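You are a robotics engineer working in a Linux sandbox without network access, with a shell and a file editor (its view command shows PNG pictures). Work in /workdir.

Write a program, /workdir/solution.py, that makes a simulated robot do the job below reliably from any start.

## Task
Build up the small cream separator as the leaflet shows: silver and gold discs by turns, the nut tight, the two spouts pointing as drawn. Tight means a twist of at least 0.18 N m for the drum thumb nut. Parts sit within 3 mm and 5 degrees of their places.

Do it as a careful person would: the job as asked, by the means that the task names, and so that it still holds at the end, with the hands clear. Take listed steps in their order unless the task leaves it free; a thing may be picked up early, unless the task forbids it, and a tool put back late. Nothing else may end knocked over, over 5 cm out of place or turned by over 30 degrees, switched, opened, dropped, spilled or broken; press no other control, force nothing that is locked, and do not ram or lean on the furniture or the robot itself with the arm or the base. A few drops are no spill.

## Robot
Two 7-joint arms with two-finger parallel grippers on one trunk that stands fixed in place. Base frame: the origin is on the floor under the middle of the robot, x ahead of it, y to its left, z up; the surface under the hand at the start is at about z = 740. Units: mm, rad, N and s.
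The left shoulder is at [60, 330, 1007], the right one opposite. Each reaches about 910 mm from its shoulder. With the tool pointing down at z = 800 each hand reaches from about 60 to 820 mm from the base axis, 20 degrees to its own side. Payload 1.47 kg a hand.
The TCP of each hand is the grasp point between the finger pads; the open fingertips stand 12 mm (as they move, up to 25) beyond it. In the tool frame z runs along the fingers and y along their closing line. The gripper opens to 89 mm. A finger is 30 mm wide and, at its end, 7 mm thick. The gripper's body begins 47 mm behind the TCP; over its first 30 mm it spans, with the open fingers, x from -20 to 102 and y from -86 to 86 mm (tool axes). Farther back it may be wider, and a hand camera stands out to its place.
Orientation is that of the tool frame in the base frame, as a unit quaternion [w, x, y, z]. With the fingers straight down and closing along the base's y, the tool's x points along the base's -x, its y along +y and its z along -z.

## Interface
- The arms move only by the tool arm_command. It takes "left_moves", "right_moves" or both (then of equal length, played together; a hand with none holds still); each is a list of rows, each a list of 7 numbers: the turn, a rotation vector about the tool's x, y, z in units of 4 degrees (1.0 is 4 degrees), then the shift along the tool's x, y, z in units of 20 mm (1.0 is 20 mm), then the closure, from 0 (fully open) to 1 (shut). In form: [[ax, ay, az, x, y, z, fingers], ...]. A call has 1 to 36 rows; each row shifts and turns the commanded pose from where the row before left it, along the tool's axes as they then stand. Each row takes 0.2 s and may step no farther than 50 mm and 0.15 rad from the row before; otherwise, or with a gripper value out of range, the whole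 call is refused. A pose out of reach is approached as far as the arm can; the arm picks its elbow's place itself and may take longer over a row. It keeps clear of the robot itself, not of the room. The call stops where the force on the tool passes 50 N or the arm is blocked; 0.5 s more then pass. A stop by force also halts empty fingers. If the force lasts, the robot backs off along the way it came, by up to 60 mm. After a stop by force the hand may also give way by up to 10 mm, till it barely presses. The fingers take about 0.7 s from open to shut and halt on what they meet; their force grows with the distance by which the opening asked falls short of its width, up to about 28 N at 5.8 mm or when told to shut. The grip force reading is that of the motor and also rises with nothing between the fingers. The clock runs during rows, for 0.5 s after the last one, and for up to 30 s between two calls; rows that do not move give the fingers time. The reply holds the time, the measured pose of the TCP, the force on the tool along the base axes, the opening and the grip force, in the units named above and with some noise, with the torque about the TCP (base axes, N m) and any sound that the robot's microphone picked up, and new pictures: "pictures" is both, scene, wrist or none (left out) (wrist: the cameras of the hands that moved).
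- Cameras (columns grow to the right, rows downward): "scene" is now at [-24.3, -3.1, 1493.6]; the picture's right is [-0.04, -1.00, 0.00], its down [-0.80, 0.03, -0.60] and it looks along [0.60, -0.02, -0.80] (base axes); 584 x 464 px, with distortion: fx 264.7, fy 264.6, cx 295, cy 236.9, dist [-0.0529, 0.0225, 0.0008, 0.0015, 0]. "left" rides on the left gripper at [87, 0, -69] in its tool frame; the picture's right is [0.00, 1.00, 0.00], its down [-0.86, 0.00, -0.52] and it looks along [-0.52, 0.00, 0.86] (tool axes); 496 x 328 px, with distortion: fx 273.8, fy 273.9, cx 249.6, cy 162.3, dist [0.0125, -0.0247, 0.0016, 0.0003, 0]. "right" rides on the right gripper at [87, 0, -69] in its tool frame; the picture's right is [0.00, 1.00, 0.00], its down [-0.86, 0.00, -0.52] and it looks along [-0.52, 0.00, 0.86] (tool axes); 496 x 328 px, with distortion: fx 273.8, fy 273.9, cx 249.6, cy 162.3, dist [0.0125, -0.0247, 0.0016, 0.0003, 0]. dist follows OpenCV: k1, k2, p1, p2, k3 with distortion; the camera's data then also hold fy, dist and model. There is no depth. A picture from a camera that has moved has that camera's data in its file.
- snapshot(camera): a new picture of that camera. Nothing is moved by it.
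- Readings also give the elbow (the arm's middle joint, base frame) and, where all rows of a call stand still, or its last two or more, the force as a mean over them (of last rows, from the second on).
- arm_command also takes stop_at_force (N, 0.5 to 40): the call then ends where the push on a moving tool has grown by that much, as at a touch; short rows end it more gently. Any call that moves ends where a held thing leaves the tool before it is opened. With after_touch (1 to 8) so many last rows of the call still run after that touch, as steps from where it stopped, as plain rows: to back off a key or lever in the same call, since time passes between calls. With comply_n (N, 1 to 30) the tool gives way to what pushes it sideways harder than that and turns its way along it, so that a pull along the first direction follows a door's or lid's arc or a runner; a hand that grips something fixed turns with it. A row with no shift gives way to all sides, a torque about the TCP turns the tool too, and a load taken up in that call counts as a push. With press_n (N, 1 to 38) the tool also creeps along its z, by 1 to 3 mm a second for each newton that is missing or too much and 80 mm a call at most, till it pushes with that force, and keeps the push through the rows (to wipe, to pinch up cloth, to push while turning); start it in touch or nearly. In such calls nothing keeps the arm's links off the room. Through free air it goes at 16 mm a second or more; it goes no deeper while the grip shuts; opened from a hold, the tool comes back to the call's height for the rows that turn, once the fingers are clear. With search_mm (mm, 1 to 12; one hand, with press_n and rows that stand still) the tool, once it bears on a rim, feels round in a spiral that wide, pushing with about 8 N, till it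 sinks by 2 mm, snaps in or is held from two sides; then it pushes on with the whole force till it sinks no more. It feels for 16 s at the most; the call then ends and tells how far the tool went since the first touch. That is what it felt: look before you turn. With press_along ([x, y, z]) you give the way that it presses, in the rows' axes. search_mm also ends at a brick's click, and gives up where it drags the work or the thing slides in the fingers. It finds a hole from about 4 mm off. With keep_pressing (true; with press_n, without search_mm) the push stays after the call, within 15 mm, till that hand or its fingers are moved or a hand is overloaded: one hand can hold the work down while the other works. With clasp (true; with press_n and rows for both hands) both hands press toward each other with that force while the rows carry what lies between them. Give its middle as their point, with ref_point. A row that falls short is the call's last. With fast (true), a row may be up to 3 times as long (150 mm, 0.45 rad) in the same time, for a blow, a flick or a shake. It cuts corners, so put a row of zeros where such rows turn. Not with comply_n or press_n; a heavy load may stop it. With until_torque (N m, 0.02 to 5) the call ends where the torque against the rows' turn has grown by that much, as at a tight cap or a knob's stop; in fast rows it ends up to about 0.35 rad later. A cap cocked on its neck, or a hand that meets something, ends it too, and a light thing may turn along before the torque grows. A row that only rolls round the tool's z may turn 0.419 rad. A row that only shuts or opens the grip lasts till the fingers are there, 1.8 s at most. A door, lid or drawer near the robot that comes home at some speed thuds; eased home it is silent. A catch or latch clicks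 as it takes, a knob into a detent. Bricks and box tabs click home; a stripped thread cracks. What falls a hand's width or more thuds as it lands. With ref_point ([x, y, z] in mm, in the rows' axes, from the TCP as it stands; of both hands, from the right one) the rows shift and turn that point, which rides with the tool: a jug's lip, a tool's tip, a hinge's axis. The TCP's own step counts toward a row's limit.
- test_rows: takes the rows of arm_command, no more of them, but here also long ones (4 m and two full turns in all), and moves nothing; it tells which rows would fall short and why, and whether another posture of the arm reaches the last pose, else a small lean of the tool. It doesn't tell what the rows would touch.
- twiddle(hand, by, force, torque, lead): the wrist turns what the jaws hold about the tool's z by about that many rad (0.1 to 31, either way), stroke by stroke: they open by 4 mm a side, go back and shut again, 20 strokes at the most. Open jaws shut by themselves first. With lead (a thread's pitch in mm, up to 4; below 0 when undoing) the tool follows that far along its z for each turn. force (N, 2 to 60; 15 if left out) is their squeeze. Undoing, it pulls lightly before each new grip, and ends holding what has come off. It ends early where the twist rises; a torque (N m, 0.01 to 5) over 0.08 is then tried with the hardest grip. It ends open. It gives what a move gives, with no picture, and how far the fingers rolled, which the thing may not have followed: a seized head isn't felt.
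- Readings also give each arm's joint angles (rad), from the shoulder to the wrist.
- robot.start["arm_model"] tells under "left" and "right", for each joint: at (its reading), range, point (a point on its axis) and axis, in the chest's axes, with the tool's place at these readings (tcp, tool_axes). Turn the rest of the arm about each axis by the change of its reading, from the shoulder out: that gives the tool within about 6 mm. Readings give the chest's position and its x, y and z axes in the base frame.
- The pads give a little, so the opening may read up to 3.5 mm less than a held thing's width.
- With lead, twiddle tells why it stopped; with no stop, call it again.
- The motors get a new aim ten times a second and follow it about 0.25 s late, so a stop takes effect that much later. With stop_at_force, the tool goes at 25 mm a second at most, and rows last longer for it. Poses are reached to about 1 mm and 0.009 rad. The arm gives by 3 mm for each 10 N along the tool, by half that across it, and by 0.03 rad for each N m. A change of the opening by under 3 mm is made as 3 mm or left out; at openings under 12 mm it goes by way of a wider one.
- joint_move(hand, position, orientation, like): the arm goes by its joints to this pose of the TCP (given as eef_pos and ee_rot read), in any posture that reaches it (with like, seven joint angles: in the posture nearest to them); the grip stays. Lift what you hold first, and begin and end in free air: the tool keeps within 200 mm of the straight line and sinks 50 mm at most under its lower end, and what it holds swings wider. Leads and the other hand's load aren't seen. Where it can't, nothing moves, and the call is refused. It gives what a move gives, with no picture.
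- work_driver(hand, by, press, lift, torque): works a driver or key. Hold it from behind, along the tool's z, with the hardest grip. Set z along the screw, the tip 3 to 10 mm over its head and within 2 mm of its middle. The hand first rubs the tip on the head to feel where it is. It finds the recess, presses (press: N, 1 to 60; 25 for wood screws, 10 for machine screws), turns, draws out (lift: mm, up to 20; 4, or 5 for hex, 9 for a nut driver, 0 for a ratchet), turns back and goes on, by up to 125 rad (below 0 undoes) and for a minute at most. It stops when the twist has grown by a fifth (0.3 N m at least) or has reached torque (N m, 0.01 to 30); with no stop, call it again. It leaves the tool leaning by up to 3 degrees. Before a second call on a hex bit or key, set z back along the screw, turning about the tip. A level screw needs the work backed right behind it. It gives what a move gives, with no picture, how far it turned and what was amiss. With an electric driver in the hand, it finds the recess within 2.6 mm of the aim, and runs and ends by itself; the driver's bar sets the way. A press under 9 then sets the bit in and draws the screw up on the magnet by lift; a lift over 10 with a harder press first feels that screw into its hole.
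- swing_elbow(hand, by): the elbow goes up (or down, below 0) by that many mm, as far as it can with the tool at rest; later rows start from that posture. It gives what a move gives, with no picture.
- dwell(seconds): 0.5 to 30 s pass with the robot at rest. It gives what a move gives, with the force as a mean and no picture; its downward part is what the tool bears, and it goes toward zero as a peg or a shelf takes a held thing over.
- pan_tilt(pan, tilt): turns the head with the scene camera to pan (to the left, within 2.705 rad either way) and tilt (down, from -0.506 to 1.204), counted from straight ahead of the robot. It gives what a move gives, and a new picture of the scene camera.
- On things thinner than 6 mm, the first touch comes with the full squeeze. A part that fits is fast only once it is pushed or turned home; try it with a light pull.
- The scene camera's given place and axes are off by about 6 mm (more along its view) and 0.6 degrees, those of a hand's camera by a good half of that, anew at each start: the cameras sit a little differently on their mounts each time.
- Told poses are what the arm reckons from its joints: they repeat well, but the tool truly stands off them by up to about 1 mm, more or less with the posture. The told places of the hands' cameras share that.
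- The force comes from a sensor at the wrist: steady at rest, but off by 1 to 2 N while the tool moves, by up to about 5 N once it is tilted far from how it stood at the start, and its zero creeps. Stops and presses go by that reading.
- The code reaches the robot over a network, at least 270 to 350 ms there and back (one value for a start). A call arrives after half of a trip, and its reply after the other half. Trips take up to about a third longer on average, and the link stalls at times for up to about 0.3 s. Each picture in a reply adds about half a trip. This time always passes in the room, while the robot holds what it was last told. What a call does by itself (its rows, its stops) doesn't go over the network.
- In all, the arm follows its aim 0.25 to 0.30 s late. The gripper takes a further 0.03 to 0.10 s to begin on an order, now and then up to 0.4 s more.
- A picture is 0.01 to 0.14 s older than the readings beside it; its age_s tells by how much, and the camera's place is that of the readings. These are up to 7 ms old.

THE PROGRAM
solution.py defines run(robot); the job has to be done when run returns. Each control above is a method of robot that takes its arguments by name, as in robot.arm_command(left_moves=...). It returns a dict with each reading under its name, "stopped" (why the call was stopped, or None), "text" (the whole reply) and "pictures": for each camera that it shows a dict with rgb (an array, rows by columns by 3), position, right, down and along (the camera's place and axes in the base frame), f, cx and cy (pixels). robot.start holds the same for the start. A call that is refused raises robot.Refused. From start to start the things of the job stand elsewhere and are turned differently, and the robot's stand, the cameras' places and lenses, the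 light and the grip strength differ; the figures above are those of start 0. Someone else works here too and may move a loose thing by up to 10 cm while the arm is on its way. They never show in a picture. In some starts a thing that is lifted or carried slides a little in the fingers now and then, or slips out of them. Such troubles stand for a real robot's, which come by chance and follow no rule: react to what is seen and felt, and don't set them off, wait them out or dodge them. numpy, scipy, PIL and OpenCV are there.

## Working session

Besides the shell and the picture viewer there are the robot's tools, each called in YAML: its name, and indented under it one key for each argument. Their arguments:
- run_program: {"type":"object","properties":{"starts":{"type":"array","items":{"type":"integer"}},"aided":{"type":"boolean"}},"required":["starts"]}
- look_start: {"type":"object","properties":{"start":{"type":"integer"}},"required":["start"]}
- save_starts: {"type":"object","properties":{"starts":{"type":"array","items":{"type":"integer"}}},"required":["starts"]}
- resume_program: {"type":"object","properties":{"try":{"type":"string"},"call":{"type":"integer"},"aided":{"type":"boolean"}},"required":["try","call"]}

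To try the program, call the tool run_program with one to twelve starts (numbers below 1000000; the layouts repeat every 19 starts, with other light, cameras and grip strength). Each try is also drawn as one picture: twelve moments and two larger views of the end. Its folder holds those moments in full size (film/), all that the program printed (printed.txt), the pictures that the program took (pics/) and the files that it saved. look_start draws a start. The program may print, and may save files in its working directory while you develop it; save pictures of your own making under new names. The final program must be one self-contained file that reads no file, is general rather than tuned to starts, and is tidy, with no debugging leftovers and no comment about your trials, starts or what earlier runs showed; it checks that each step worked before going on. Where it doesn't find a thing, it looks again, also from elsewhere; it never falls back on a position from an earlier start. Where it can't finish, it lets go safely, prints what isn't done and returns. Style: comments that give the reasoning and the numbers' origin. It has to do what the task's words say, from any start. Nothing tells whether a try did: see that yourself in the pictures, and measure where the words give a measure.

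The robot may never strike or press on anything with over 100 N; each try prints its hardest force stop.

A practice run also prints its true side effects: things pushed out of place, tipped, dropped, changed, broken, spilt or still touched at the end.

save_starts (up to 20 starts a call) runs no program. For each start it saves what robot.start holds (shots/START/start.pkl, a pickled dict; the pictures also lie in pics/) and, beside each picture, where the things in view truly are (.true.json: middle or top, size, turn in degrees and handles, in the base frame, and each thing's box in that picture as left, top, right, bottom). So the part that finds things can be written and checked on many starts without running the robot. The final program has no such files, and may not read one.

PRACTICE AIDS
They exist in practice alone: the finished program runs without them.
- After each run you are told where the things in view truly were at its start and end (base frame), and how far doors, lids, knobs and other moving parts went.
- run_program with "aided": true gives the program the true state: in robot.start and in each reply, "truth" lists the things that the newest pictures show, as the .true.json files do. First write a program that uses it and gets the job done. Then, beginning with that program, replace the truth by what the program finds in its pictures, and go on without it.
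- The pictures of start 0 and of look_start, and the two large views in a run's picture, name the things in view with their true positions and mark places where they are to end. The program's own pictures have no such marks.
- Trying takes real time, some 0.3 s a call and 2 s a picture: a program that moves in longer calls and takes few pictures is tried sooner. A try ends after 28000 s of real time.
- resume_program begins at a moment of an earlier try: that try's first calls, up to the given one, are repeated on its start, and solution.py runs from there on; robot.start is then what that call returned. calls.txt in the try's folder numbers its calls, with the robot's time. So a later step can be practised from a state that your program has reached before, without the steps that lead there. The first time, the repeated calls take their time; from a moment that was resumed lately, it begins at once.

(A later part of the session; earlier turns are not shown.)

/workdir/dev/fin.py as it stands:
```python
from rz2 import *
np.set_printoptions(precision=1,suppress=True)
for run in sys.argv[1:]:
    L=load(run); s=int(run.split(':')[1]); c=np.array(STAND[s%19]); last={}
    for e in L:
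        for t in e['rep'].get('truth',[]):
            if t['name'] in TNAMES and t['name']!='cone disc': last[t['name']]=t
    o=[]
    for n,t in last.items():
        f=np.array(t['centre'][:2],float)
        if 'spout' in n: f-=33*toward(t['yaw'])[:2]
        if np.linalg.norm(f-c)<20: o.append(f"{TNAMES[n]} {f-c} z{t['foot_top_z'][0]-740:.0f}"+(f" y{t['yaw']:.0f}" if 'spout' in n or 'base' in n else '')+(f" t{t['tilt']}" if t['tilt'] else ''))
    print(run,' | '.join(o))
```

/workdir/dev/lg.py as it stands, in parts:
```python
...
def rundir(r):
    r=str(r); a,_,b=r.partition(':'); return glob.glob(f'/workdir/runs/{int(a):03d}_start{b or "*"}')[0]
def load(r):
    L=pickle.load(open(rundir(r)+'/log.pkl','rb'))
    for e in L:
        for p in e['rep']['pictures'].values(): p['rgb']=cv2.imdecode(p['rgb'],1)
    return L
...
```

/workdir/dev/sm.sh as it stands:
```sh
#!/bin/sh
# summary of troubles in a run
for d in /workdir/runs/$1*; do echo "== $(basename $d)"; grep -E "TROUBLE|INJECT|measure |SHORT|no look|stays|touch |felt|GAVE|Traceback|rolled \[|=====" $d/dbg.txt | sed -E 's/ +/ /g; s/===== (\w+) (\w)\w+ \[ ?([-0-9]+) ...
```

run_program:
  starts: [67,68,69,70,71,72,73,74,75,76,77,78]
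  aided: true

```text
start 67: the program ran to its end; ended at 878 s after 247 calls; force stops 0; side effects: none; picture: runs/036_start67/film.png
truly, at the start (base frame, mm): drum base middle [380.0, -14.0, 779.0], turned -18.0 degrees; cone disc middle [473.0, 194.0, 771.0], turned -93.0 degrees; cone disc middle [390.0, 287.0, 771.0], turned -93.0 degrees; cone disc middle [380.0, 111.0, 771.0], turned -93.0 degrees; cone disc middle [468.0, 106.0, 771.0], turned -93.0 degrees; cone disc middle [385.0, 199.0, 771.0], turned -93.0 degrees; top disc middle [478.0, 281.0, 775.0], turned -93.0 degrees; drum hood middle [379.0, -141.0, 770.0], turned -19.0 degrees; milk spout middle [389.0, -303.0, 759.0], turned 77.0 degrees; cream spout middle [557.0, -358.0, 759.0], turned 96.0 degrees; float chamber middle [541.0, -562.0, 762.0], turned -152.0 degrees; float middle [706.0, -70.0, 752.0], turned 78.0 degrees; milk tank middle [736.0, 130.0, 794.0], turned 76.0 degrees; drum thumb nut middle [568.0, -169.0, 746.0], turned -50.0 degrees; separator stand crank middle [602.0, -100.0, 781.0], turned to 0.0 degrees (shut 0.0, open 360.0); peg board middle [429.0, 196.0, 760.0], turned -93.0 degrees
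truly, at the end (base frame, mm): milk spout middle [477.0, -77.0, 863.0], turned 135.0 degrees; cream spout middle [477.0, -123.0, 893.0], turned -135.0 degrees; float chamber middle [500.0, -100.0, 926.0], turned -111.0 degrees; milk tank middle [500.0, -100.0, 995.0], turned 48.0 degrees
truly, parts that move: separator stand crank turns from 0 (shut) to 360 (open) degrees: 0 at the start, 0 to 0 on the way, 0 at the end
Trouble: the float is not where it was.
The separator is built up.
calls 247 cpu 37.0

start 68: the program ran to its end; ended at 855 s after 234 calls; force stops 0; side effects: none; picture: runs/036_start68/film.png
truly, at the start (base frame, mm): drum base middle [354.0, -27.0, 779.0], turned -128.0 degrees; cone disc middle [363.0, 280.0, 771.0], turned -80.0 degrees; cone disc middle [261.0, 351.0, 771.0], turned -80.0 degrees; cone disc middle [292.0, 178.0, 771.0], turned -80.0 degrees; cone disc middle [379.0, 193.0, 771.0], turned -80.0 degrees; cone disc middle [277.0, 264.0, 771.0], turned -80.0 degrees; top disc middle [347.0, 366.0, 775.0], turned -80.0 degrees; drum hood middle [518.0, 136.0, 770.0], turned 128.0 degrees; milk spout middle [278.0, -221.0, 759.0], turned -104.0 degrees; cream spout middle [476.0, -241.0, 759.0], turned 13.0 degrees; float chamber middle [342.0, -487.0, 762.0], turned -9.0 degrees; float middle [567.0, -444.0, 752.0], turned 133.0 degrees; milk tank middle [694.0, 203.0, 794.0], turned -98.0 degrees; drum thumb nut middle [388.0, 57.0, 746.0], turned -107.0 degrees; separator stand crank middle [552.0, -50.0, 781.0], turned to 0.0 degrees (shut 0.0, open 360.0); peg board middle [320.0, 272.0, 760.0], turned -80.0 degrees
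truly, at the end (base frame, mm): milk spout middle [427.0, -26.0, 863.0], turned 136.0 degrees; cream spout middle [427.0, -72.0, 893.0], turned -135.0 degrees; float chamber middle [450.0, -49.0, 926.0], turned 25.0 degrees; milk tank middle [450.0, -50.0, 995.0], turned -131.0 degrees; peg board middle [320.0, 272.0, 760.0], turned -80.0 degrees
truly, parts that move: separator stand crank turns from 0 (shut) to 360 (open) degrees: 0 at the start, 0 to 0 on the way, 0 at the end
The separator is built up.
calls 234 cpu 35.8

start 69: the program ran to its end; ended at 1008 s after 272 calls; force stops 0; side effects: none; picture: runs/036_start69/film.png
truly, at the start (base frame, mm): drum base middle [621.0, 2.0, 779.0], turned 51.0 degrees; cone disc middle [452.0, 216.0, 771.0], turned -89.0 degrees; cone disc middle [362.0, 302.0, 771.0], turned -89.0 degrees; cone disc middle [365.0, 126.0, 771.0], turned -89.0 degrees; cone disc middle [453.0, 128.0, 771.0], turned -89.0 degrees; cone disc middle [364.0, 214.0, 771.0], turned -89.0 degrees; top disc middle [450.0, 304.0, 775.0], turned -89.0 degrees; drum hood middle [433.0, -62.0, 770.0], turned 151.0 degrees; milk spout middle [405.0, -304.0, 759.0], turned 162.0 degrees; cream spout middle [580.0, -308.0, 759.0], turned -90.0 degrees; float chamber middle [499.0, -514.0, 762.0], turned 107.0 degrees; float middle [711.0, -324.0, 752.0], turned 47.0 degrees; milk tank middle [654.0, 276.0, 794.0], turned 84.0 degrees; drum thumb nut middle [586.0, 127.0, 746.0], turned -172.0 degrees; separator stand crank middle [652.0, -100.0, 781.0], turned to 0.0 degrees (shut 0.0, open 360.0); peg board middle [408.0, 215.0, 760.0], turned -89.0 degrees
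truly, at the end (base frame, mm): milk spout middle [528.0, -77.0, 863.0], turned 135.0 degrees; cream spout middle [528.0, -124.0, 893.0], turned -135.0 degrees; float chamber middle [551.0, -100.0, 926.0], turned 145.0 degrees; milk tank middle [550.0, -100.0, 995.0], turned 48.0 degrees
truly, parts that move: separator stand crank turns from 0 (shut) to 360 (open) degrees: 0 at the start, 0 to 0 on the way, 0 at the end
Trouble: the left hand stopped short (stopped in row 5 (left hand): the held thing left the tool; the commanded pose is now the measured one).
The separator is built up.
calls 272 cpu 48.9

start 70: the program ran to its end; ended at 886 s after 244 calls; force stops 0; side effects: none; picture: runs/036_start70/film.png
truly, at the start (base frame, mm): drum base middle [413.0, -23.0, 779.0], turned 8.0 degrees; cone disc middle [408.0, 198.0, 771.0], turned -85.0 degrees; cone disc middle [312.0, 277.0, 771.0], turned -85.0 degrees; cone disc middle [329.0, 102.0, 771.0], turned -85.0 degrees; cone disc middle [417.0, 110.0, 771.0], turned -85.0 degrees; cone disc middle [321.0, 189.0, 771.0], turned -85.0 degrees; top disc middle [400.0, 285.0, 775.0], turned -85.0 degrees; drum hood middle [315.0, -121.0, 770.0], turned 82.0 degrees; milk spout middle [368.0, -289.0, 759.0], turned 116.0 degrees; cream spout middle [574.0, -265.0, 759.0], turned -9.0 degrees; float chamber middle [368.0, -519.0, 762.0], turned 112.0 degrees; float middle [579.0, -467.0, 752.0], turned 90.0 degrees; milk tank middle [757.0, 141.0, 794.0], turned 114.0 degrees; drum thumb nut middle [389.0, -106.0, 746.0], turned -157.0 degrees; peg board middle [365.0, 194.0, 760.0], turned -85.0 degrees; separator stand crank middle [602.0, -100.0, 781.0], turned to 0.0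 degrees (shut 0.0, open 360.0)
truly, at the end (base frame, mm): milk spout middle [475.0, -77.0, 863.0], turned 138.0 degrees; cream spout middle [477.0, -124.0, 893.0], turned -134.0 degrees; float chamber middle [500.0, -100.0, 926.0], turned 172.0 degrees; milk tank middle [499.0, -101.0, 995.0], turned 85.0 degrees
truly, parts that move: separator stand crank turns from 0 (shut) to 360 (open) degrees: 0 at the start, 0 to 0 on the way, 0 at the end
Trouble: the float chamber has gone from under the hand.
The separator is built up.
calls 244 cpu 36.4

start 71: the program ran to its end; ended at 865 s after 239 calls; force stops 0; side effects: none; picture: runs/036_start71/film.png
truly, at the start (base frame, mm): drum base middle [496.0, -34.0, 779.0], turned -114.0 degrees; cone disc middle [560.0, 170.0, 771.0], turned -84.0 degrees; cone disc middle [464.0, 249.0, 771.0], turned -84.0 degrees; cone disc middle [482.0, 74.0, 771.0], turned -84.0 degrees; cone disc middle [570.0, 83.0, 771.0], turned -84.0 degrees; cone disc middle [473.0, 161.0, 771.0], turned -84.0 degrees; top disc middle [551.0, 258.0, 775.0], turned -84.0 degrees; drum hood middle [525.0, -190.0, 770.0], turned -3.0 degrees; milk spout middle [491.0, -368.0, 759.0], turned -93.0 degrees; cream spout middle [739.0, -304.0, 759.0], turned -103.0 degrees; float chamber middle [580.0, -559.0, 762.0], turned 172.0 degrees; float middle [602.0, -321.0, 752.0], turned 84.0 degrees; milk tank middle [791.0, 104.0, 794.0], turned -129.0 degrees; drum thumb nut middle [628.0, -11.0, 746.0], turned 91.0 degrees; peg board middle [517.0, 166.0, 760.0], turned -84.0 degrees; separator stand crank middle [752.0, -150.0, 781.0], turned to 0.0 degrees (shut 0.0, open 360.0)
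truly, at the end (base frame, mm): milk spout middle [628.0, -127.0, 863.0], turned 134.0 degrees; cream spout middle [628.0, -173.0, 893.0], turned -135.0 degrees; float chamber middle [651.0, -149.0, 926.0], turned -154.0 degrees; milk tank middle [649.0, -150.0, 995.0], turned -131.0 degrees
truly, parts that move: separator stand crank turns from 0 (shut) to 360 (open) degrees: 0 at the start, 0 to 0 on the way, 0 at the end
Trouble: the drum base is not where it was.
The separator is built up.
calls 239 cpu 38.6

start 72: the program ran to its end; ended at 851 s after 237 calls; force stops 0; side effects: none; picture: runs/036_start72/film.png
truly, at the start (base frame, mm): drum base middle [387.0, 71.0, 779.0], turned -7.0 degrees; cone disc middle [477.0, 270.0, 771.0], turned -94.0 degrees; cone disc middle [395.0, 364.0, 771.0], turned -94.0 degrees; cone disc middle [384.0, 188.0, 771.0], turned -94.0 degrees; cone disc middle [472.0, 182.0, 771.0], turned -94.0 degrees; cone disc middle [390.0, 276.0, 771.0], turned -94.0 degrees; top disc middle [483.0, 358.0, 775.0], turned -94.0 degrees; drum hood middle [420.0, -40.0, 770.0], turned -16.0 degrees; milk spout middle [448.0, -213.0, 759.0], turned -85.0 degrees; cream spout middle [634.0, -213.0, 759.0], turned -75.0 degrees; float chamber middle [500.0, -412.0, 762.0], turned 44.0 degrees; float middle [696.0, -393.0, 752.0], turned -65.0 degrees; milk tank middle [653.0, 187.0, 794.0], turned -32.0 degrees; drum thumb nut middle [470.0, 71.0, 746.0], turned 55.0 degrees; peg board middle [434.0, 273.0, 760.0], turned -94.0 degrees; separator stand crank middle [652.0, 0.0, 781.0], turned to 0.0 degrees (shut 0.0, open 360.0)
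truly, at the end (base frame, mm): milk spout middle [527.0, 22.0, 863.0], turned 135.0 degrees; cream spout middle [527.0, -23.0, 893.0], turned -135.0 degrees; float chamber middle [550.0, 0.0, 926.0], turned 88.0 degrees; milk tank middle [551.0, 0.0, 995.0], turned -52.0 degrees; peg board middle [434.0, 273.0, 760.0], turned -94.0 degrees
truly, parts that move: separator stand crank turns from 0 (shut) to 360 (open) degrees: 0 at the start, 0 to 0 on the way, 0 at the end
Trouble: the fingers met something over the thumb nut.
The separator is built up.
calls 237 cpu 36.5

start 73: the program ran to its end; ended at 941 s after 260 calls; force stops 0; side effects: none; picture: runs/036_start73/film.png
truly, at the start (base frame, mm): drum base middle [378.0, 118.0, 779.0], turned 118.0 degrees; cone disc middle [458.0, 311.0, 771.0], turned -91.0 degrees; cone disc middle [372.0, 400.0, 771.0], turned -91.0 degrees; cone disc middle [369.0, 224.0, 771.0], turned -91.0 degrees; cone disc middle [457.0, 223.0, 771.0], turned -91.0 degrees; cone disc middle [370.0, 312.0, 771.0], turned -91.0 degrees; top disc middle [460.0, 399.0, 775.0], turned -91.0 degrees; drum hood middle [357.0, -44.0, 770.0], turned -29.0 degrees; milk spout middle [405.0, -220.0, 759.0], turned 159.0 degrees; cream spout middle [640.0, -218.0, 759.0], turned -100.0 degrees; float chamber middle [528.0, -427.0, 762.0], turned 27.0 degrees; float middle [664.0, -394.0, 752.0], turned -54.0 degrees; milk tank middle [642.0, 312.0, 794.0], turned 148.0 degrees; drum thumb nut middle [789.0, 63.0, 746.0], turned -122.0 degrees; peg board middle [414.0, 311.0, 760.0], turned -91.0 degrees; separator stand crank middle [652.0, 0.0, 781.0], turned to 0.0 degrees (shut 0.0, open 360.0)
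truly, at the end (base frame, mm): milk spout middle [527.0, 24.0, 863.0], turned 135.0 degrees; cream spout middle [527.0, -24.0, 893.0], turned -132.0 degrees; float chamber middle [549.0, 0.0, 926.0], turned 73.0 degrees; milk tank middle [550.0, 0.0, 995.0], turned 136.0 degrees; peg board middle [414.0, 311.0, 760.0], turned -91.0 degrees
truly, parts that move: separator stand crank turns from 0 (shut) to 360 (open) degrees: 0 at the start, 0 to 0 on the way, 0 at the end
Trouble: the milk tank is not where it was.
The separator is built up.
calls 260 cpu 38.4

start 74: the program ran to its end; ended at 852 s after 234 calls; force stops 0; side effects: none; picture: runs/036_start74/film.png
truly, at the start (base frame, mm): drum base middle [453.0, -41.0, 779.0], turned -79.0 degrees; cone disc middle [514.0, 292.0, 771.0], turned -79.0 degrees; cone disc middle [411.0, 362.0, 771.0], turned -79.0 degrees; cone disc middle [444.0, 189.0, 771.0], turned -79.0 degrees; cone disc middle [531.0, 206.0, 771.0], turned -79.0 degrees; cone disc middle [427.0, 275.0, 771.0], turned -79.0 degrees; top disc middle [497.0, 379.0, 775.0], turned -79.0 degrees; drum hood middle [348.0, -90.0, 770.0], turned 147.0 degrees; milk spout middle [418.0, -333.0, 759.0], turned -97.0 degrees; cream spout middle [583.0, -279.0, 759.0], turned -72.0 degrees; float chamber middle [572.0, -570.0, 762.0], turned -16.0 degrees; float middle [716.0, -198.0, 752.0], turned 105.0 degrees; milk tank middle [712.0, 253.0, 794.0], turned -156.0 degrees; drum thumb nut middle [542.0, 54.0, 746.0], turned 15.0 degrees; peg board middle [471.0, 284.0, 760.0], turned -79.0 degrees; separator stand crank middle [652.0, -50.0, 781.0], turned to 0.0 degrees (shut 0.0, open 360.0)
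truly, at the end (base frame, mm): milk spout middle [528.0, -28.0, 863.0], turned 135.0 degrees; cream spout middle [528.0, -74.0, 893.0], turned -135.0 degrees; float chamber middle [550.0, -50.0, 926.0], turned 27.0 degrees; milk tank middle [549.0, -50.0, 995.0], turned 173.0 degrees; peg board middle [471.0, 284.0, 760.0], turned -79.0 degrees
truly, parts that move: separator stand crank turns from 0 (shut) to 360 (open) degrees: 0 at the start, 0 to 0 on the way, 0 at the end
The separator is built up.
calls 234 cpu 36.0

start 75: the program ran to its end; ended at 859 s after 231 calls; force stops 0; side effects: none; picture: runs/036_start75/film.png
truly, at the start (base frame, mm): drum base middle [478.0, -17.0, 779.0], turned -67.0 degrees; cone disc middle [550.0, 186.0, 771.0], turned -99.0 degrees; cone disc middle [477.0, 287.0, 771.0], turned -99.0 degrees; cone disc middle [449.0, 114.0, 771.0], turned -99.0 degrees; cone disc middle [536.0, 99.0, 771.0], turned -99.0 degrees; cone disc middle [463.0, 201.0, 771.0], turned -99.0 degrees; top disc middle [564.0, 273.0, 775.0], turned -99.0 degrees; drum hood middle [473.0, -121.0, 770.0], turned -109.0 degrees; milk spout middle [439.0, -311.0, 759.0], turned 79.0 degrees; cream spout middle [625.0, -300.0, 759.0], turned 58.0 degrees; float chamber middle [594.0, -580.0, 762.0], turned 86.0 degrees; float middle [465.0, -468.0, 752.0], turned 144.0 degrees; milk tank middle [792.0, 110.0, 794.0], turned 26.0 degrees; drum thumb nut middle [591.0, 13.0, 746.0], turned -115.0 degrees; peg board middle [507.0, 193.0, 760.0], turned -99.0 degrees; separator stand crank middle [702.0, -100.0, 781.0], turned to 0.0 degrees (shut 0.0, open 360.0)
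truly, at the end (base frame, mm): milk spout middle [577.0, -77.0, 863.0], turned 135.0 degrees; cream spout middle [577.0, -123.0, 893.0], turned -135.0 degrees; float chamber middle [600.0, -100.0, 926.0], turned 124.0 degrees; milk tank middle [601.0, -100.0, 995.0], turned 4.0 degrees
truly, parts that move: separator stand crank turns from 0 (shut) to 360 (open) degrees: 0 at the start, 0 to 0 on the way, 0 at the end
The separator is built up.
calls 231 cpu 37.8

start 76: the program ran to its end; ended at 811 s after 224 calls; force stops 0; side effects: none; picture: runs/036_start76/film.png
truly, at the start (base frame, mm): drum base middle [410.0, 112.0, 779.0], turned 74.0 degrees; cone disc middle [484.0, 314.0, 771.0], turned -110.0 degrees; cone disc middle [431.0, 426.0, 771.0], turned -110.0 degrees; cone disc middle [372.0, 261.0, 771.0], turned -110.0 degrees; cone disc middle [455.0, 231.0, 771.0], turned -110.0 degrees; cone disc middle [402.0, 343.0, 771.0], turned -110.0 degrees; top disc middle [514.0, 397.0, 775.0], turned -110.0 degrees; drum hood middle [409.0, -40.0, 770.0], turned -78.0 degrees; milk spout middle [408.0, -219.0, 759.0], turned -87.0 degrees; cream spout middle [589.0, -114.0, 760.0], turned 176.0 degrees; float chamber middle [492.0, -398.0, 762.0], turned -10.0 degrees; float middle [641.0, -352.0, 752.0], turned 78.0 degrees; milk tank middle [798.0, 233.0, 794.0], turned 46.0 degrees; drum thumb nut middle [525.0, 149.0, 746.0], turned -61.0 degrees; separator stand crank middle [652.0, 0.0, 781.0], turned to 0.0 degrees (shut 0.0, open 360.0); peg board middle [443.0, 329.0, 760.0], turned -110.0 degrees
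truly, at the end (base frame, mm): milk spout middle [525.0, 23.0, 863.0], turned 137.0 degrees; cream spout middle [527.0, -23.0, 893.0], turned -135.0 degrees; float chamber middle [550.0, 0.0, 926.0], turned 32.0 degrees; milk tank middle [550.0, -1.0, 995.0], turned 20.0 degrees; peg board middle [443.0, 329.0, 760.0], turned -110.0 degrees
truly, parts that move: separator stand crank turns from 0 (shut) to 360 (open) degrees: 0 at the start, 0 to 0 on the way, 0 at the end
The separator is built up.
calls 224 cpu 36.1

start 77: the program ran to its end; ended at 855 s after 234 calls; force stops 0; side effects: none; picture: runs/036_start77/film.png
truly, at the start (base frame, mm): drum base middle [636.0, -55.0, 779.0], turned 158.0 degrees; cone disc middle [413.0, 195.0, 771.0], turned -96.0 degrees; cone disc middle [335.0, 292.0, 771.0], turned -96.0 degrees; cone disc middle [316.0, 117.0, 771.0], turned -96.0 degrees; cone disc middle [403.0, 107.0, 771.0], turned -96.0 degrees; cone disc middle [325.0, 204.0, 771.0], turned -96.0 degrees; top disc middle [422.0, 282.0, 775.0], turned -96.0 degrees; drum hood middle [362.0, -87.0, 770.0], turned -31.0 degrees; milk spout middle [354.0, -312.0, 759.0], turned 140.0 degrees; cream spout middle [572.0, -277.0, 759.0], turned 118.0 degrees; float chamber middle [372.0, -524.0, 762.0], turned -131.0 degrees; float middle [615.0, -474.0, 752.0], turned -20.0 degrees; milk tank middle [659.0, 218.0, 794.0], turned -96.0 degrees; drum thumb nut middle [537.0, 39.0, 746.0], turned -44.0 degrees; separator stand crank middle [602.0, -100.0, 781.0], turned to 0.0 degrees (shut 0.0, open 360.0); peg board middle [369.0, 199.0, 760.0], turned -96.0 degrees
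truly, at the end (base frame, mm): milk spout middle [478.0, -76.0, 863.0], turned 134.0 degrees; cream spout middle [477.0, -124.0, 893.0], turned -134.0 degrees; float chamber middle [501.0, -100.0, 926.0], turned -72.0 degrees; milk tank middle [501.0, -101.0, 995.0], turned -129.0 degrees
truly, parts that move: separator stand crank turns from 0 (shut) to 360 (open) degrees: 0 at the start, 0 to 0 on the way, -0 at the end
The separator is built up.
calls 234 cpu 35.3

start 78: the program ran to its end; ended at 823 s after 230 calls; force stops 0; side effects: none; picture: runs/036_start78/film.png
truly, at the start (base frame, mm): drum base middle [429.0, -51.0, 779.0], turned -92.0 degrees; cone disc middle [526.0, 154.0, 771.0], turned -90.0 degrees; cone disc middle [438.0, 241.0, 771.0], turned -90.0 degrees; cone disc middle [438.0, 65.0, 771.0], turned -90.0 degrees; cone disc middle [526.0, 66.0, 771.0], turned -90.0 degrees; cone disc middle [438.0, 153.0, 771.0], turned -90.0 degrees; top disc middle [526.0, 242.0, 775.0], turned -90.0 degrees; drum hood middle [724.0, -17.0, 770.0], turned 121.0 degrees; milk spout middle [447.0, -206.0, 759.0], turned 80.0 degrees; cream spout middle [711.0, -259.0, 759.0], turned -93.0 degrees; float chamber middle [488.0, -602.0, 762.0], turned 23.0 degrees; float middle [671.0, -399.0, 752.0], turned -160.0 degrees; milk tank middle [806.0, 225.0, 794.0], turned -151.0 degrees; drum thumb nut middle [641.0, 65.0, 746.0], turned 158.0 degrees; peg board middle [482.0, 153.0, 760.0], turned -90.0 degrees; separator stand crank middle [702.0, -150.0, 781.0], turned to 0.0 degrees (shut 0.0, open 360.0)
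truly, at the end (base frame, mm): milk spout middle [577.0, -126.0, 863.0], turned 135.0 degrees; cream spout middle [577.0, -173.0, 893.0], turned -136.0 degrees; float chamber middle [600.0, -151.0, 926.0], turned 67.0 degrees; milk tank middle [600.0, -150.0, 995.0], turned 176.0 degrees
truly, parts that move: separator stand crank turns from 0 (shut) to 360 (open) degrees: 0 at the start, 0 to 0 on the way, 0 at the end
The separator is built up.
calls 230 cpu 36.6
```

```bash
cd /workdir/dev; ./sm.sh 036 | grep -v "^== 036_start7[4-8]"; python3 fin.py $(for s in 67 68 69 70 71 72 73 74 75 76 77 78; do echo 36:$s; done) | cut -c1-230; for s in 70 73 76; do echo "-- $s"; sed -n '/===== milk/,/===== chamber/p' ../runs/036_start$s/dbg.txt | grep -E "=====|trough|check (milk|cream)|placed" | sed -E 's/ +/ /g' | cut -c1-130; done
```

```text
== 036_start67
[213] =float:r(707,-70)
[214] !! float is not where it was 
[220] =float:r(733,-150)
== 036_start68
== 036_start69
[140] =nut:l(586,128)
[146] !! left hand SLIP 5
[155] measure nut [588.2 130.0 753.0] tip 90.1 low -0.0 0.7
[155] =nut:l(585,122)
[173] measure nut [534.3 63. 745.2] tip 1.3 low -1.5 0.9
[173] =nut:r(534,62)
== 036_start70
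[194] =chamber:r(332,-559)
[198] !! float chamber has gone from under the hand 
[204] =chamber:r(441,-470)
== 036_start71
[29] !! drum base is not where it was 
[37] =base:r(519,-79)
== 036_start72
[131] =nut:l(469,70)
[134] !! fingers met something over the thumb nut 
[141] =nut:r(470,70)
== 036_start73
[133] =nut:l(786,62)
[150] felt 8.4 [ 0.1 -0.1 0.2] 26.4
[157] felt -2.0 [-3.1 -1.3 10.5] 26.0
[159] =nut:l(721,181)
[239] =tank:l(639,311)
[241] !! milk tank is not where it was 
[247] =tank:l(564,269)
36:67 base [0. 0.] z95 y-2 | top [0. 0.] z130 | hood [-1.  0.] z103 | milk [ 0.3 -0.3] z104 y135 | cream [0.3 0.3] z134 y-135 | chamber [0. 0.] z164 | float [1. 1.] z183 | tank [0. 0.] z201 | nut [0. 0.] z163
36:68 base [0. 0.] z95 y-91 | top [0. 1.] z130 | hood [0. 0.] z103 | milk [0.7 1.1] z104 y136 | cream [0.3 1.3] z134 y-135 | chamber [0. 1.] z164 | float [2. 0.] z183 | tank [0. 0.] z201 | nut [0. 0.] z163
36:69 base [ 0. -1.] z95 y89 | top [ 1. -1.] z130 | hood [0. 0.] z103 | milk [ 1.3 -0.3] z104 y135 | cream [ 1.3 -0.7] z134 y-135 | chamber [1. 0.] z164 | float [-1.  0.] z183 | tank [0. 0.] z201 | nut [ 0. -1.] z163
36:70 base [0. 1.] z95 y-2 | top [0. 1.] z130 | hood [-1.  1.] z103 | milk [-0.5  0.9] z104 y138 | cream [-0.1 -0.3] z134 y-134 | chamber [0. 0.] z164 | float [1. 0.] z183 | tank [-1. -1.] z201 | nut [0. 1.] z163
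36:71 base [0. 0.] z95 y-89 | top [0. 1.] z130 | hood [0. 1.] z103 | milk [ 0.9 -0.7] z104 y134 | cream [1.3 0.3] z134 y-135 | chamber [1. 1.] z164 | float [3. 1.] z183 | tank [-1.  0.] z201 | nut [0. 0.] z163
36:72 base [-1.  0.] z95 y0 | top [0. 0.] z130 | hood [0. 0.] z103 | milk [ 0.3 -1.3] z104 y135 | cream [0.3 0.3] z134 y-135 | chamber [0. 0.] z164 | float [2. 0.] z183 | tank [1. 0.] z201 | nut [-1.  0.] z163
36:73 base [-1.  0.] z95 y91 | top [-1.  0.] z130 | hood [-1.  0.] z103 | milk [0.3 0.7] z104 y135 | cream [-0.9  0.5] z134 y-132 | chamber [-1.  0.] z164 | float [0. 1.] z183 | tank [0. 0.] z201 | nut [-1.  0.] z163
36:74 base [0. 0.] z95 y-90 | top [0. 0.] z130 | hood [0. 0.] z103 | milk [ 1.3 -1.3] z104 y135 | cream [ 1.3 -0.7] z134 y-135 | chamber [0. 0.] z164 | float [0. 0.] z183 | tank [-1.  0.] z201 | nut [0. 0.] z163
36:75 base [0. 0.] z95 y-90 | top [0. 0.] z130 | hood [0. 1.] z103 | milk [ 0.3 -0.3] z104 y135 | cream [0.3 0.3] z134 y-135 | chamber [0. 0.] z164 | float [ 1. -1.] z183 | tank [1. 0.] z201 | nut [0. 0.] z163
36:76 base [-1.  1.] z95 y89 | top [-1.  1.] z130 | hood [0. 1.] z103 | milk [-0.9  0.5] z104 y137 | cream [0.3 0.3] z134 y-135 | chamber [0. 0.] z164 | float [ 2. -1.] z183 | tank [ 0. -1.] z201 | nut [-1.  1.] z163
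36:77 base [0. 0.] z95 y178 | top [0. 0.] z130 | hood [-1.  0.] z103 | milk [0.9 0.3] z104 y134 | cream [-0.1 -0.3] z134 y-134 | chamber [1. 0.] z164 | float [0. 0.] z183 | tank [ 1. -1.] z201 | nut [0. 0.] z163
36:78 base [0. 0.] z95 y-90 | top [1. 1.] z130 | hood [0. 0.] z103 | milk [0.3 0.7] z104 y135 | cream [ 0.7 -0.1] z134 y-136 | chamber [ 0. -1.] z164 | float [0. 0.] z183 | tank [0. 0.] z201 | nut [0. 0.] z163
-- 70
[167] ===== milk right [ 402.24 -369.27 788.88 21.97 0. 0. ] [ 537.06 -139.24 893.35 43.97 0. 0. ] -53.0
[168] trough 2.5
[177] placed -0.94 [ 0. -0.5 0.9] 5.6 [0. 0. 0.]
[180] check milk [-0.94 0.92 0.59] tip 0.4 0.99 1.0
[180] trough 138.25
[180] ===== cream right [ 508.29 -216.17 788.83 38.41 0. 0. ] [553.61 -97.88 923.35 -87.59 0. 0. ] -44.02
[181] trough 0.0
[190] placed -0.41 [ 0.2 -0.4 0.4] 6.0 [0. 0. 0.]
[193] check cream [0.32 0.2 0.93] tip 0.08 1.0 1.0
[193] trough None
[194] check cream [0.23 0.2 0.75] tip 0.14 1.0 1.0
[194] trough -134.25
[194] ===== chamber right [ 332.89 -559.65 793.77 -41.46 0. 0. ] [ 515.79 -151.91 958.35 17.62 0. 0. ] -55.91
-- 73
[185] ===== milk right [ 473.66 -270.22 788.82 44.69 0. 0. ] [567.21 -51.02 893.29 20.69 0. 0. ] -53.45
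[187] trough 0.25
[196] placed -0.65 [-1.2 -0.1 0.2] 6.0 [0. 0. 0.]
[199] check milk [-0.22 0.72 0.29] tip 0.1 0.98 1.0
[199] trough 134.75
[199] ===== cream right [ 687.73 -217.8 788.82 53.88 0. 0. ] [565.82 -51.52 923.29 19.13 0. 0. ] -52.53
[209] placed -0.57 [-0.9 -0.7 0.1] 5.6 [0. 0. 0.]
[212] check cream [-0.85 0.51 0.23] tip 0.1 1.0 1.0
[212] trough None
[213] check cream [-0.73 0.17 0.4 ] tip 0.11 1.0 1.0
[213] trough -132.5
[213] ===== chamber right [ 506.24 -477.49 793.81 -21.76 0. 0. ] [570.16 -49.81 958.29 24.05 0. 0. ] -55.93
-- 76
[157] ===== milk right [ 374.91 -138.65 788.82 32.95 0. 0. ] [ 601.37 -15.6 893.17 -106.3 0. 0. ] -43.67
[168] placed -0.73 [ 0.8 -0.4 0.3] 5.5 [0. 0. 0.]
[171] check milk [-1.95 -0.01 0.86] tip 0.21 0.87 0.97
[171] trough 136.75
[171] ===== cream right [ 630.33 -169.02 788.8 10.94 0. 0. ] [596.25 -27.55 923.17 59.94 0. 0. ] -53.69
[172] trough 0.5
[181] placed -0.31 [ 0.5 -0.3 0.2] 5.3 [0. 0. 0.]
[184] check cream [0.24 0.36 0.65] tip 0.17 0.99 1.0
[184] trough -134.75
[184] ===== chamber right [ 473.55 -448.97 793.82 -18.91 0. 0. ] [571.32 -49.97 958.17 23.98 0. 0. ] -56.03
```

```bash
cd /workdir/dev; python3 - <<'EOF'
import pickle
from lg import rundir
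for r in ('36:71','36:68','36:72','36:76','33:58','36:74'):
    L=pickle.load(open(rundir(r)+'/log.pkl','rb')); last=None; out=[]
    for e in L:
        t=[x for x in e['rep'].get('truth',[]) or [] if x.get('name')=='float']
        if t and t[0]['centre'][2]>900:
            k=(t[0]['centre'],t[0]['tilt'])
            if k!=last: out.append(f"{e['n']}{e['tag'][:3]}:{[int(v) for v in k[0]]}t{k[1]}"); last=k
    print(r,' '.join(out))
EOF
for s in 71 68 72; do sed -n '/===== float/,/===== tank/p' ../runs/036_start$s/dbg.txt | sed -E 's/ +/ /g' | cut -c1-130; done; sed -n '/\[131\] ====/,/\[141\]/p' ../runs/036_start72/dbg.txt | sed -E 's/ +/ /g' | cut -c1-170;  sed -n '/\[133\] ====/,/\[159\]/p' ../runs/036_start73/dbg.txt | sed -E 's/ +/ /g' | cut -c1-170
```

```text
36:71 217hov:[654, -148, 982]t0 218pla:[654, -149, 968]t0 219pla:[654, -149, 966]t0 220pla:[654, -148, 949]t0 221pla:[654, -149, 935]t0 235pla:[653, -149, 935]t0
36:68 213hov:[451, -50, 982]t1 214pla:[451, -50, 968]t1 215pla:[451, -50, 966]t1 216pla:[451, -50, 950]t1 217pla:[451, -50, 935]t0 218rel:[452, -50, 935]t0
36:72 216hov:[550, -1, 985]t0 217pla:[552, 1, 971]t0 218pla:[552, 1, 969]t1 219pla:[551, 0, 951]t1 220pla:[552, 0, 935]t0
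36:76 203hov:[550, 0, 983]t0 204pla:[551, 0, 970]t0 205pla:[551, -1, 968]t0 206pla:[551, -1, 952]t0 207pla:[551, -1, 935]t0 220pla:[552, -1, 935]t0
33:58 213hov:[499, -99, 983]t0 214pla:[501, -99, 970]t0 215pla:[501, -99, 968]t0 216pla:[500, -99, 951]t0 217pla:[501, -98, 935]t0
36:74 212hov:[549, -51, 983]t1 213pla:[550, -51, 969]t1 214pla:[550, -51, 967]t1 215pla:[550, -50, 951]t1 216pla:[550, -50, 935]t0
[211] ===== float right [ 601.51 -322.81 777.72 0.77 0. 0. ] [ 649.7 -150.12 960.39 16.98 0. 0. ] -57.18
[212] look float [1.91 1.21 0.01] 0.73 1.0
[214] down 0.63 0.94
[215] gap 14.0 14.7 [ 0.8 -0.6 -0.2]
[215] shut [-5.08 -0.91 0. ] 0.49 0.04
[216] held [ 0.27 -0.19 -0.87] tip 0.18 0.45 0.38 0.5 14.0
[217] held [-1.14 0.17 1.19] tip 0.39 0.46 0.4 0.5 14.0
[218] held [-0.98 0.19 0.91] tip 0.27 0.41 0.36 0.5 14.0
[221] placed 0.8 [ 0.9 -0.3 0.1] 14.0 [0. 0. 0.]
[224] check float [ 0.08 0.21 -2.77] tip 0.68 0.88 1.0
[224] ===== tank left [786.67 105.79 852.44 -37.22 32. 0. ] [ 647.37 -148.23 1053.07 -39.16 32. 0. ] -28.72
[207] ===== float right [ 565.17 -443.3 777.73 -12.66 0. 0. ] [449.35 -49.17 960.53 35.79 0. 0. ] -56.53
[208] look float [ 2.47 0.06 -0.06] 0.73 1.0
[210] down 0.67 0.93
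[211] gap 14.1 18.4 [ 0.2 -0.3 0.1]
[211] shut [ 0.33 0.32 -0. ] 0.69 -0.25
[212] held [-0.92 0.1 1.26] tip 0.84 0.85 0.45 0.69 14.1
[213] held [ 0.15 -0.02 0.28] tip 0.14 0.76 0.61 0.69 14.1
[214] held [ 0.62 0.44 -0.14] tip 0.1 0.74 0.6 0.69 14.1
[217] placed -0.29 [ 0.4 -0.5 0.3] 14.1 [0. 0. 0.]
[220] check float [ 0.34 -0.45 -1.63] tip 0.94 0.72 1.0
[220] ===== tank left [694.09 204.91 848.4 -11.18 0. 0. ] [ 449.35 -49.17 1049.1 -44.27 0. 0. ] -54.87
[210] ===== float right [ 696.15 -393.96 777.73 -35.74 0. 0. ] [550.76 -0.37 960.76 33.89 0. 0. ] -53.71
[211] look float [-0.33 0.11 0.08] 0.8 1.0
[213] down 0.73 0.94
[214] gap 14.1 19.0 [-1.6 -0.5 0.8]
[214] shut [-1.13 -0.07 0. ] 0.65 0.08
[215] held [-0.64 0.23 0.6 ] tip 0.66 0.73 0.47 0.65 14.1
[216] held [-1.66 0.24 0.72] tip 0.69 0.75 0.3 0.65 14.1
[217] held [ 0.25 -0.26 -0.21] tip 0.14 0.72 0.7 0.65 14.1
[220] placed -1.03 [-1.4 -0.2 0.7] 14.1 [0. 0. 0.]
[223] check float [ 0.33 -0.4 -2.27] tip 0.83 0.72 0.98
[223] ===== tank left [652.24 184.84 848.32 -13.77 0. 0. ] [ 550.76 -0.37 1049.32 -33.95 0. 0. ] -56.71
[131] ===== nut left [469.11 70.51 768.2 7.61 0. 0. ] [550.76 -0.37 931.26 -33.95 0. 0. ] -37.62
[132] look nut [1.84 0.09 0.06] 1.0 1.0
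[134] TROUBLE the fingers met something over the thumb nut 
[140] search ['nut'] [470.95 70.61 740. ] 0
[141] stock nut [470. 70. 740.] 1.0
[133] ===== nut left [786.59 62.59 771.37 -20.21 16. 0. ] [720.19 179.96 771.36 -12.81 16. 0. ] -40.35
[135] look nut [0.51 0.48 0.02] 1.0 1.0
[137] down 0.86 1.38
[138] gap 26.4 22.3 [-0.2 -0.1 2.5]
[138] shut [-0.18 -0.86 0. ] 0.84 0.2
[139] held [-0.58 -0.29 0.86] tip 0.67 0.96 0.77 0.84 26.4
[140] held [-0.22 -0.06 0.43] tip 0.72 0.98 0.83 0.84 26.4
[141] held [-0.57 -0.41 0.44] tip 0.31 0.93 0.78 0.84 26.4
[143] placed 29.51 [ 1. -0.6 1.1] 26.4 [0. 0. 0.]
[145] held [-0.29 0.33 0.24] tip 0.73 0.98 0.87 0.84 26.4
[147] placed 29.11 [-0.4 -0.1 1.8] 26.4 [0. 0. 0.]
[148] TEXT arm_command ['the left tool went since the first touch: [-3.6, -4.0, -6.6]', 'stopped in row 3 (left hand): it sank and bears again, or is held from two sides;
[150] felt 8.41 [ 0.1 -0.1 0.2] 26.4
[152] held [-0.31 0.1 0.08] tip 0.7 0.96 0.96 0.84 26.4
[155] placed 6.01 [ 0.3 -0.2 0.1] 26.4 [0. 0. 0.]
[156] TEXT arm_command ['the left tool went since the first touch: [0.0, 2.6, -2.2]']
[157] felt -2.09 [-3.1 -1.3 10.5] 26.0
[159] ===== nut left [721.32 181.91 768.2 -12.62 0. 0. ] [548.03 -0.22 931.73 -34.09 0. 0. ] -56.82
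```

```bash
cd /workdir/dev; python3 lg.py 36:71 212,214,215,216,218,224 2 3 110,60,390,328; cp ../tmp/a.png ../tmp/b.png; python3 - <<'EOF'
from lg import *
for r,ns in (('36:72',(132,133,134)),('36:73',(141,142,143,144,146,147,148,149,150,154,155,156,157))):
    L=load(r)
    for n in ns:
        e=L[n-1]['rep']; print(r,n,L[n-1]['call'],e['left_eef_pos'],e['left_wrist_force'],e['left_torque'],e['left_elbow'],e['left_joint angles'],(e['stopped'] or '')[:70])
EOF
```

```text
36:72 132 arm_command [469.0, 71.3, 832.5] [-0.3, -0.1, 0.4] [0.02, -0.05, -0.01] [137.1, 227.0, 1276.0] [1.171, 0.29, -0.627, 2.157, 0.248, 0.763, 0.517] 
36:72 133 arm_command [471.3, 71.1, 823.1] [-0.4, 0.0, 0.5] [0.0, -0.05, -0.01] [141.1, 220.9, 1272.1] [1.157, 0.318, -0.613, 2.155, 0.272, 0.744, 0.499] 
36:72 134 arm_command [471.5, 70.6, 798.5] [0.0, -0.2, 0.4] [0.02, 0.01, -0.01] [149.1, 210.0, 1264.2] [1.126, 0.368, -0.572, 2.173, 0.325, 0.672, 0.461] stopped in row 9 (left hand): the force on the tool changed by as much
36:73 141 arm_command [720.4, 180.7, 801.0] [0.8, -0.3, 0.4] [0.06, 0.16, 0.02] [299.0, 335.0, 1184.9] [-0.105, 0.766, 0.396, 1.583, -0.456, 0.597, 0.274] 
36:73 142 arm_command [720.3, 180.7, 800.4] [0.7, -0.4, 0.5] [0.07, 0.12, 0.02] [299.1, 334.7, 1184.0] [-0.103, 0.766, 0.396, 1.581, -0.457, 0.595, 0.274] 
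36:73 143 arm_command [720.5, 180.6, 800.2] [1.0, -0.6, 1.1] [0.09, 0.12, 0.01] [298.9, 334.1, 1185.1] [-0.101, 0.764, 0.391, 1.59, -0.461, 0.583, 0.279] stopped in row 3 (left hand): the force on the tool changed by as much
36:73 144 arm_command [719.8, 180.7, 806.0] [0.2, 0.3, 0.2] [-0.03, 0.07, 0.0] [295.9, 334.9, 1188.0] [-0.106, 0.752, 0.396, 1.593, -0.454, 0.59, 0.276] 
36:73 146 arm_command [719.2, 180.7, 799.9] [0.1, -0.1, 0.5] [0.02, 0.05, 0.01] [297.9, 333.9, 1185.0] [-0.099, 0.763, 0.389, 1.588, -0.454, 0.593, 0.284] 
36:73 147 arm_command [719.4, 180.3, 799.8] [-0.4, -0.1, 1.8] [0.06, 0.09, 0.03] [298.0, 332.8, 1184.9] [-0.096, 0.763, 0.386, 1.588, -0.457, 0.592, 0.284] stopped in row 3 (left hand): the force on the tool changed by as much
36:73 148 arm_command [717.3, 175.7, 792.8] [0.3, 0.3, 0.1] [-0.04, 0.1, 0.0] [300.3, 329.1, 1183.0] [-0.077, 0.77, 0.372, 1.592, -0.461, 0.579, 0.281] stopped in row 3 (left hand): it sank and bears again, or is held from
36:73 149 arm_command [717.8, 175.6, 786.5] [0.1, -0.4, 0.2] [0.07, 0.05, 0.03] [302.1, 329.0, 1180.0] [-0.073, 0.784, 0.367, 1.588, -0.464, 0.567, 0.283] 
36:73 150 arm_command [717.9, 175.9, 779.1] [0.1, -0.1, 0.2] [0.02, 0.04, 0.02] [305.0, 328.1, 1177.2] [-0.068, 0.796, 0.36, 1.588, -0.469, 0.555, 0.286] stopped in row 7 (left hand): the force on the tool changed by as much
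36:73 154 arm_command [719.7, 181.0, 785.6] [0.1, -0.3, 0.3] [0.06, 0.06, 0.03] [302.9, 331.1, 1179.0] [-0.08, 0.785, 0.363, 1.587, -0.45, 0.56, 0.276] 
36:73 155 arm_command [720.3, 180.8, 776.7] [0.3, -0.2, 0.1] [0.04, 0.07, 0.02] [305.9, 330.0, 1175.0] [-0.075, 0.805, 0.354, 1.583, -0.456, 0.546, 0.278] stopped in row 9 (left hand): the force on the tool changed by as much
36:73 156 arm_command [720.6, 182.8, 768.8] [-1.4, -2.0, 8.5] [0.14, 0.11, 0.06] [307.9, 329.9, 1171.8] [-0.073, 0.815, 0.342, 1.593, -0.443, 0.513, 0.253] 
36:73 157 arm_command [721.0, 182.8, 768.6] [-3.1, -1.3, 10.5] [0.05, 0.03, 0.02] [308.1, 329.0, 1171.2] [-0.066, 0.817, 0.337, 1.585, -0.442, 0.52, 0.267] 
```

View /workdir/tmp/b.png

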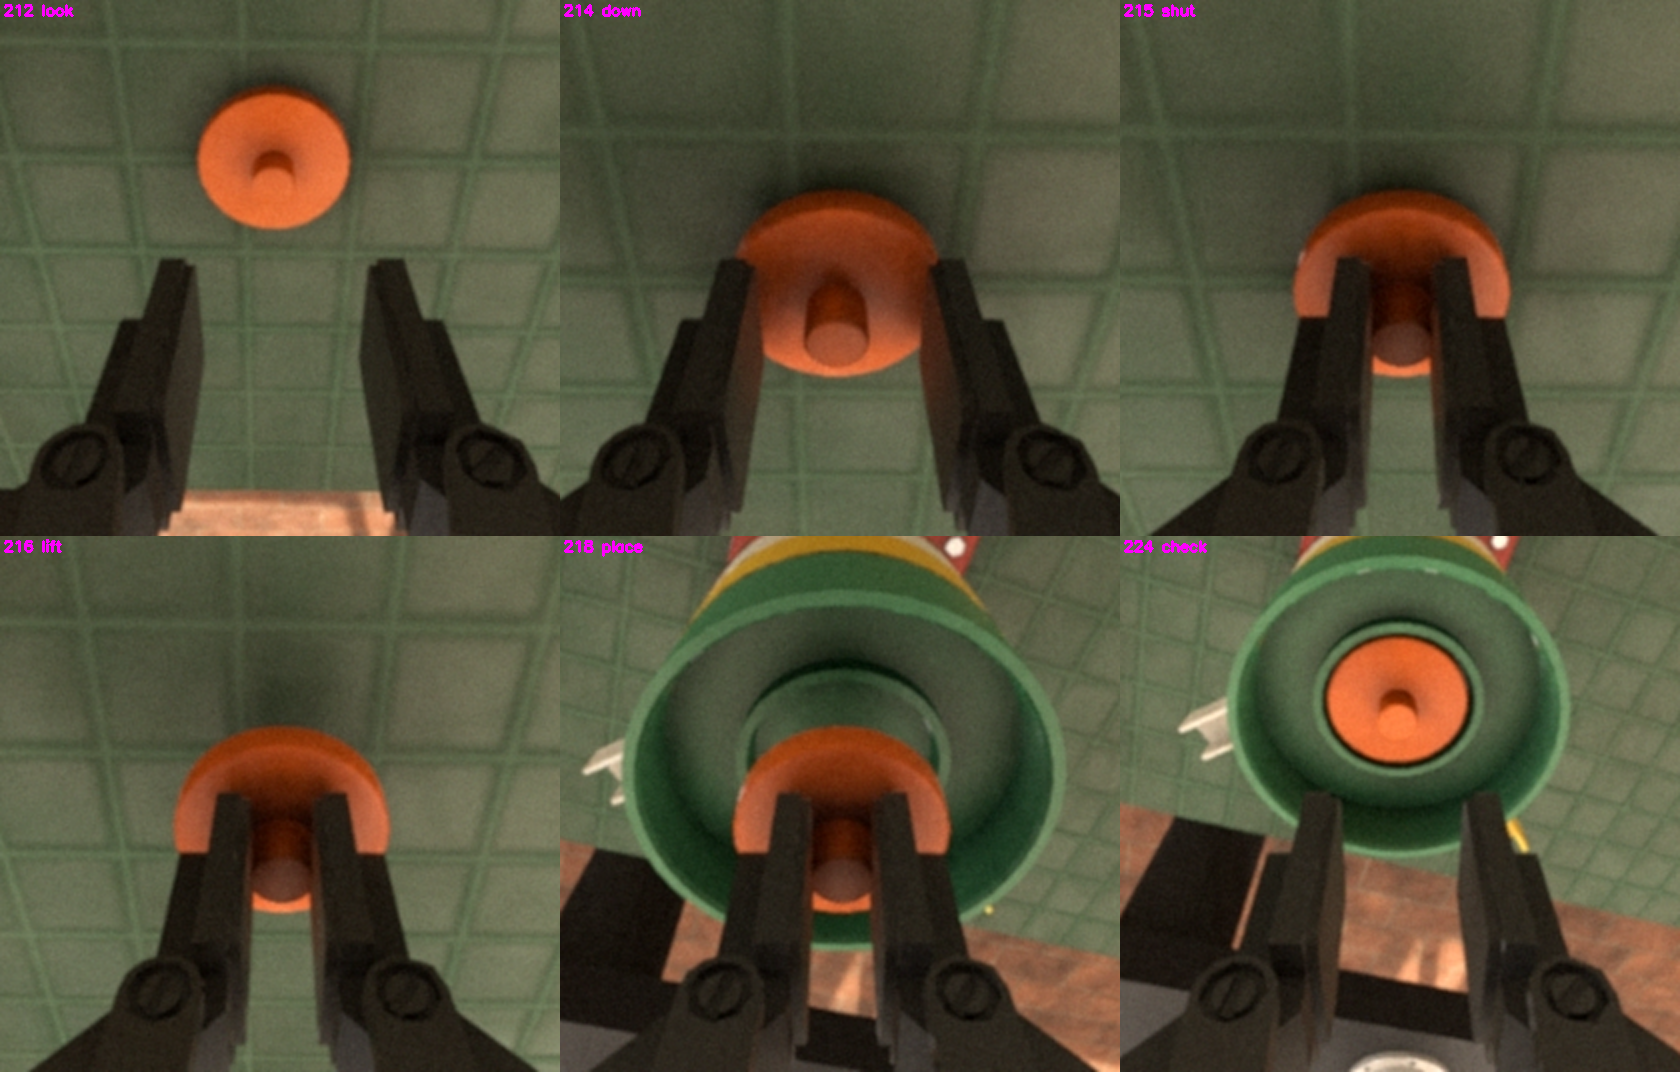

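```bash
cd /workdir/dev; wc -l p*.py hook.py; cat build.sh; ls ../runs | tail -5
```

```text
    73 p0_head.py
   677 p1_vision.py
   211 p2_motion.py
   369 p3_room.py
   280 p4_look.py
   523 p5_job.py
    14 plate.py
     6 prof.py
   112 hook.py
  2265 total
#!/bin/sh
cd /workdir/dev; python3 build.py "$@"
036_start74
036_start75
036_start76
036_start77
036_start78
```

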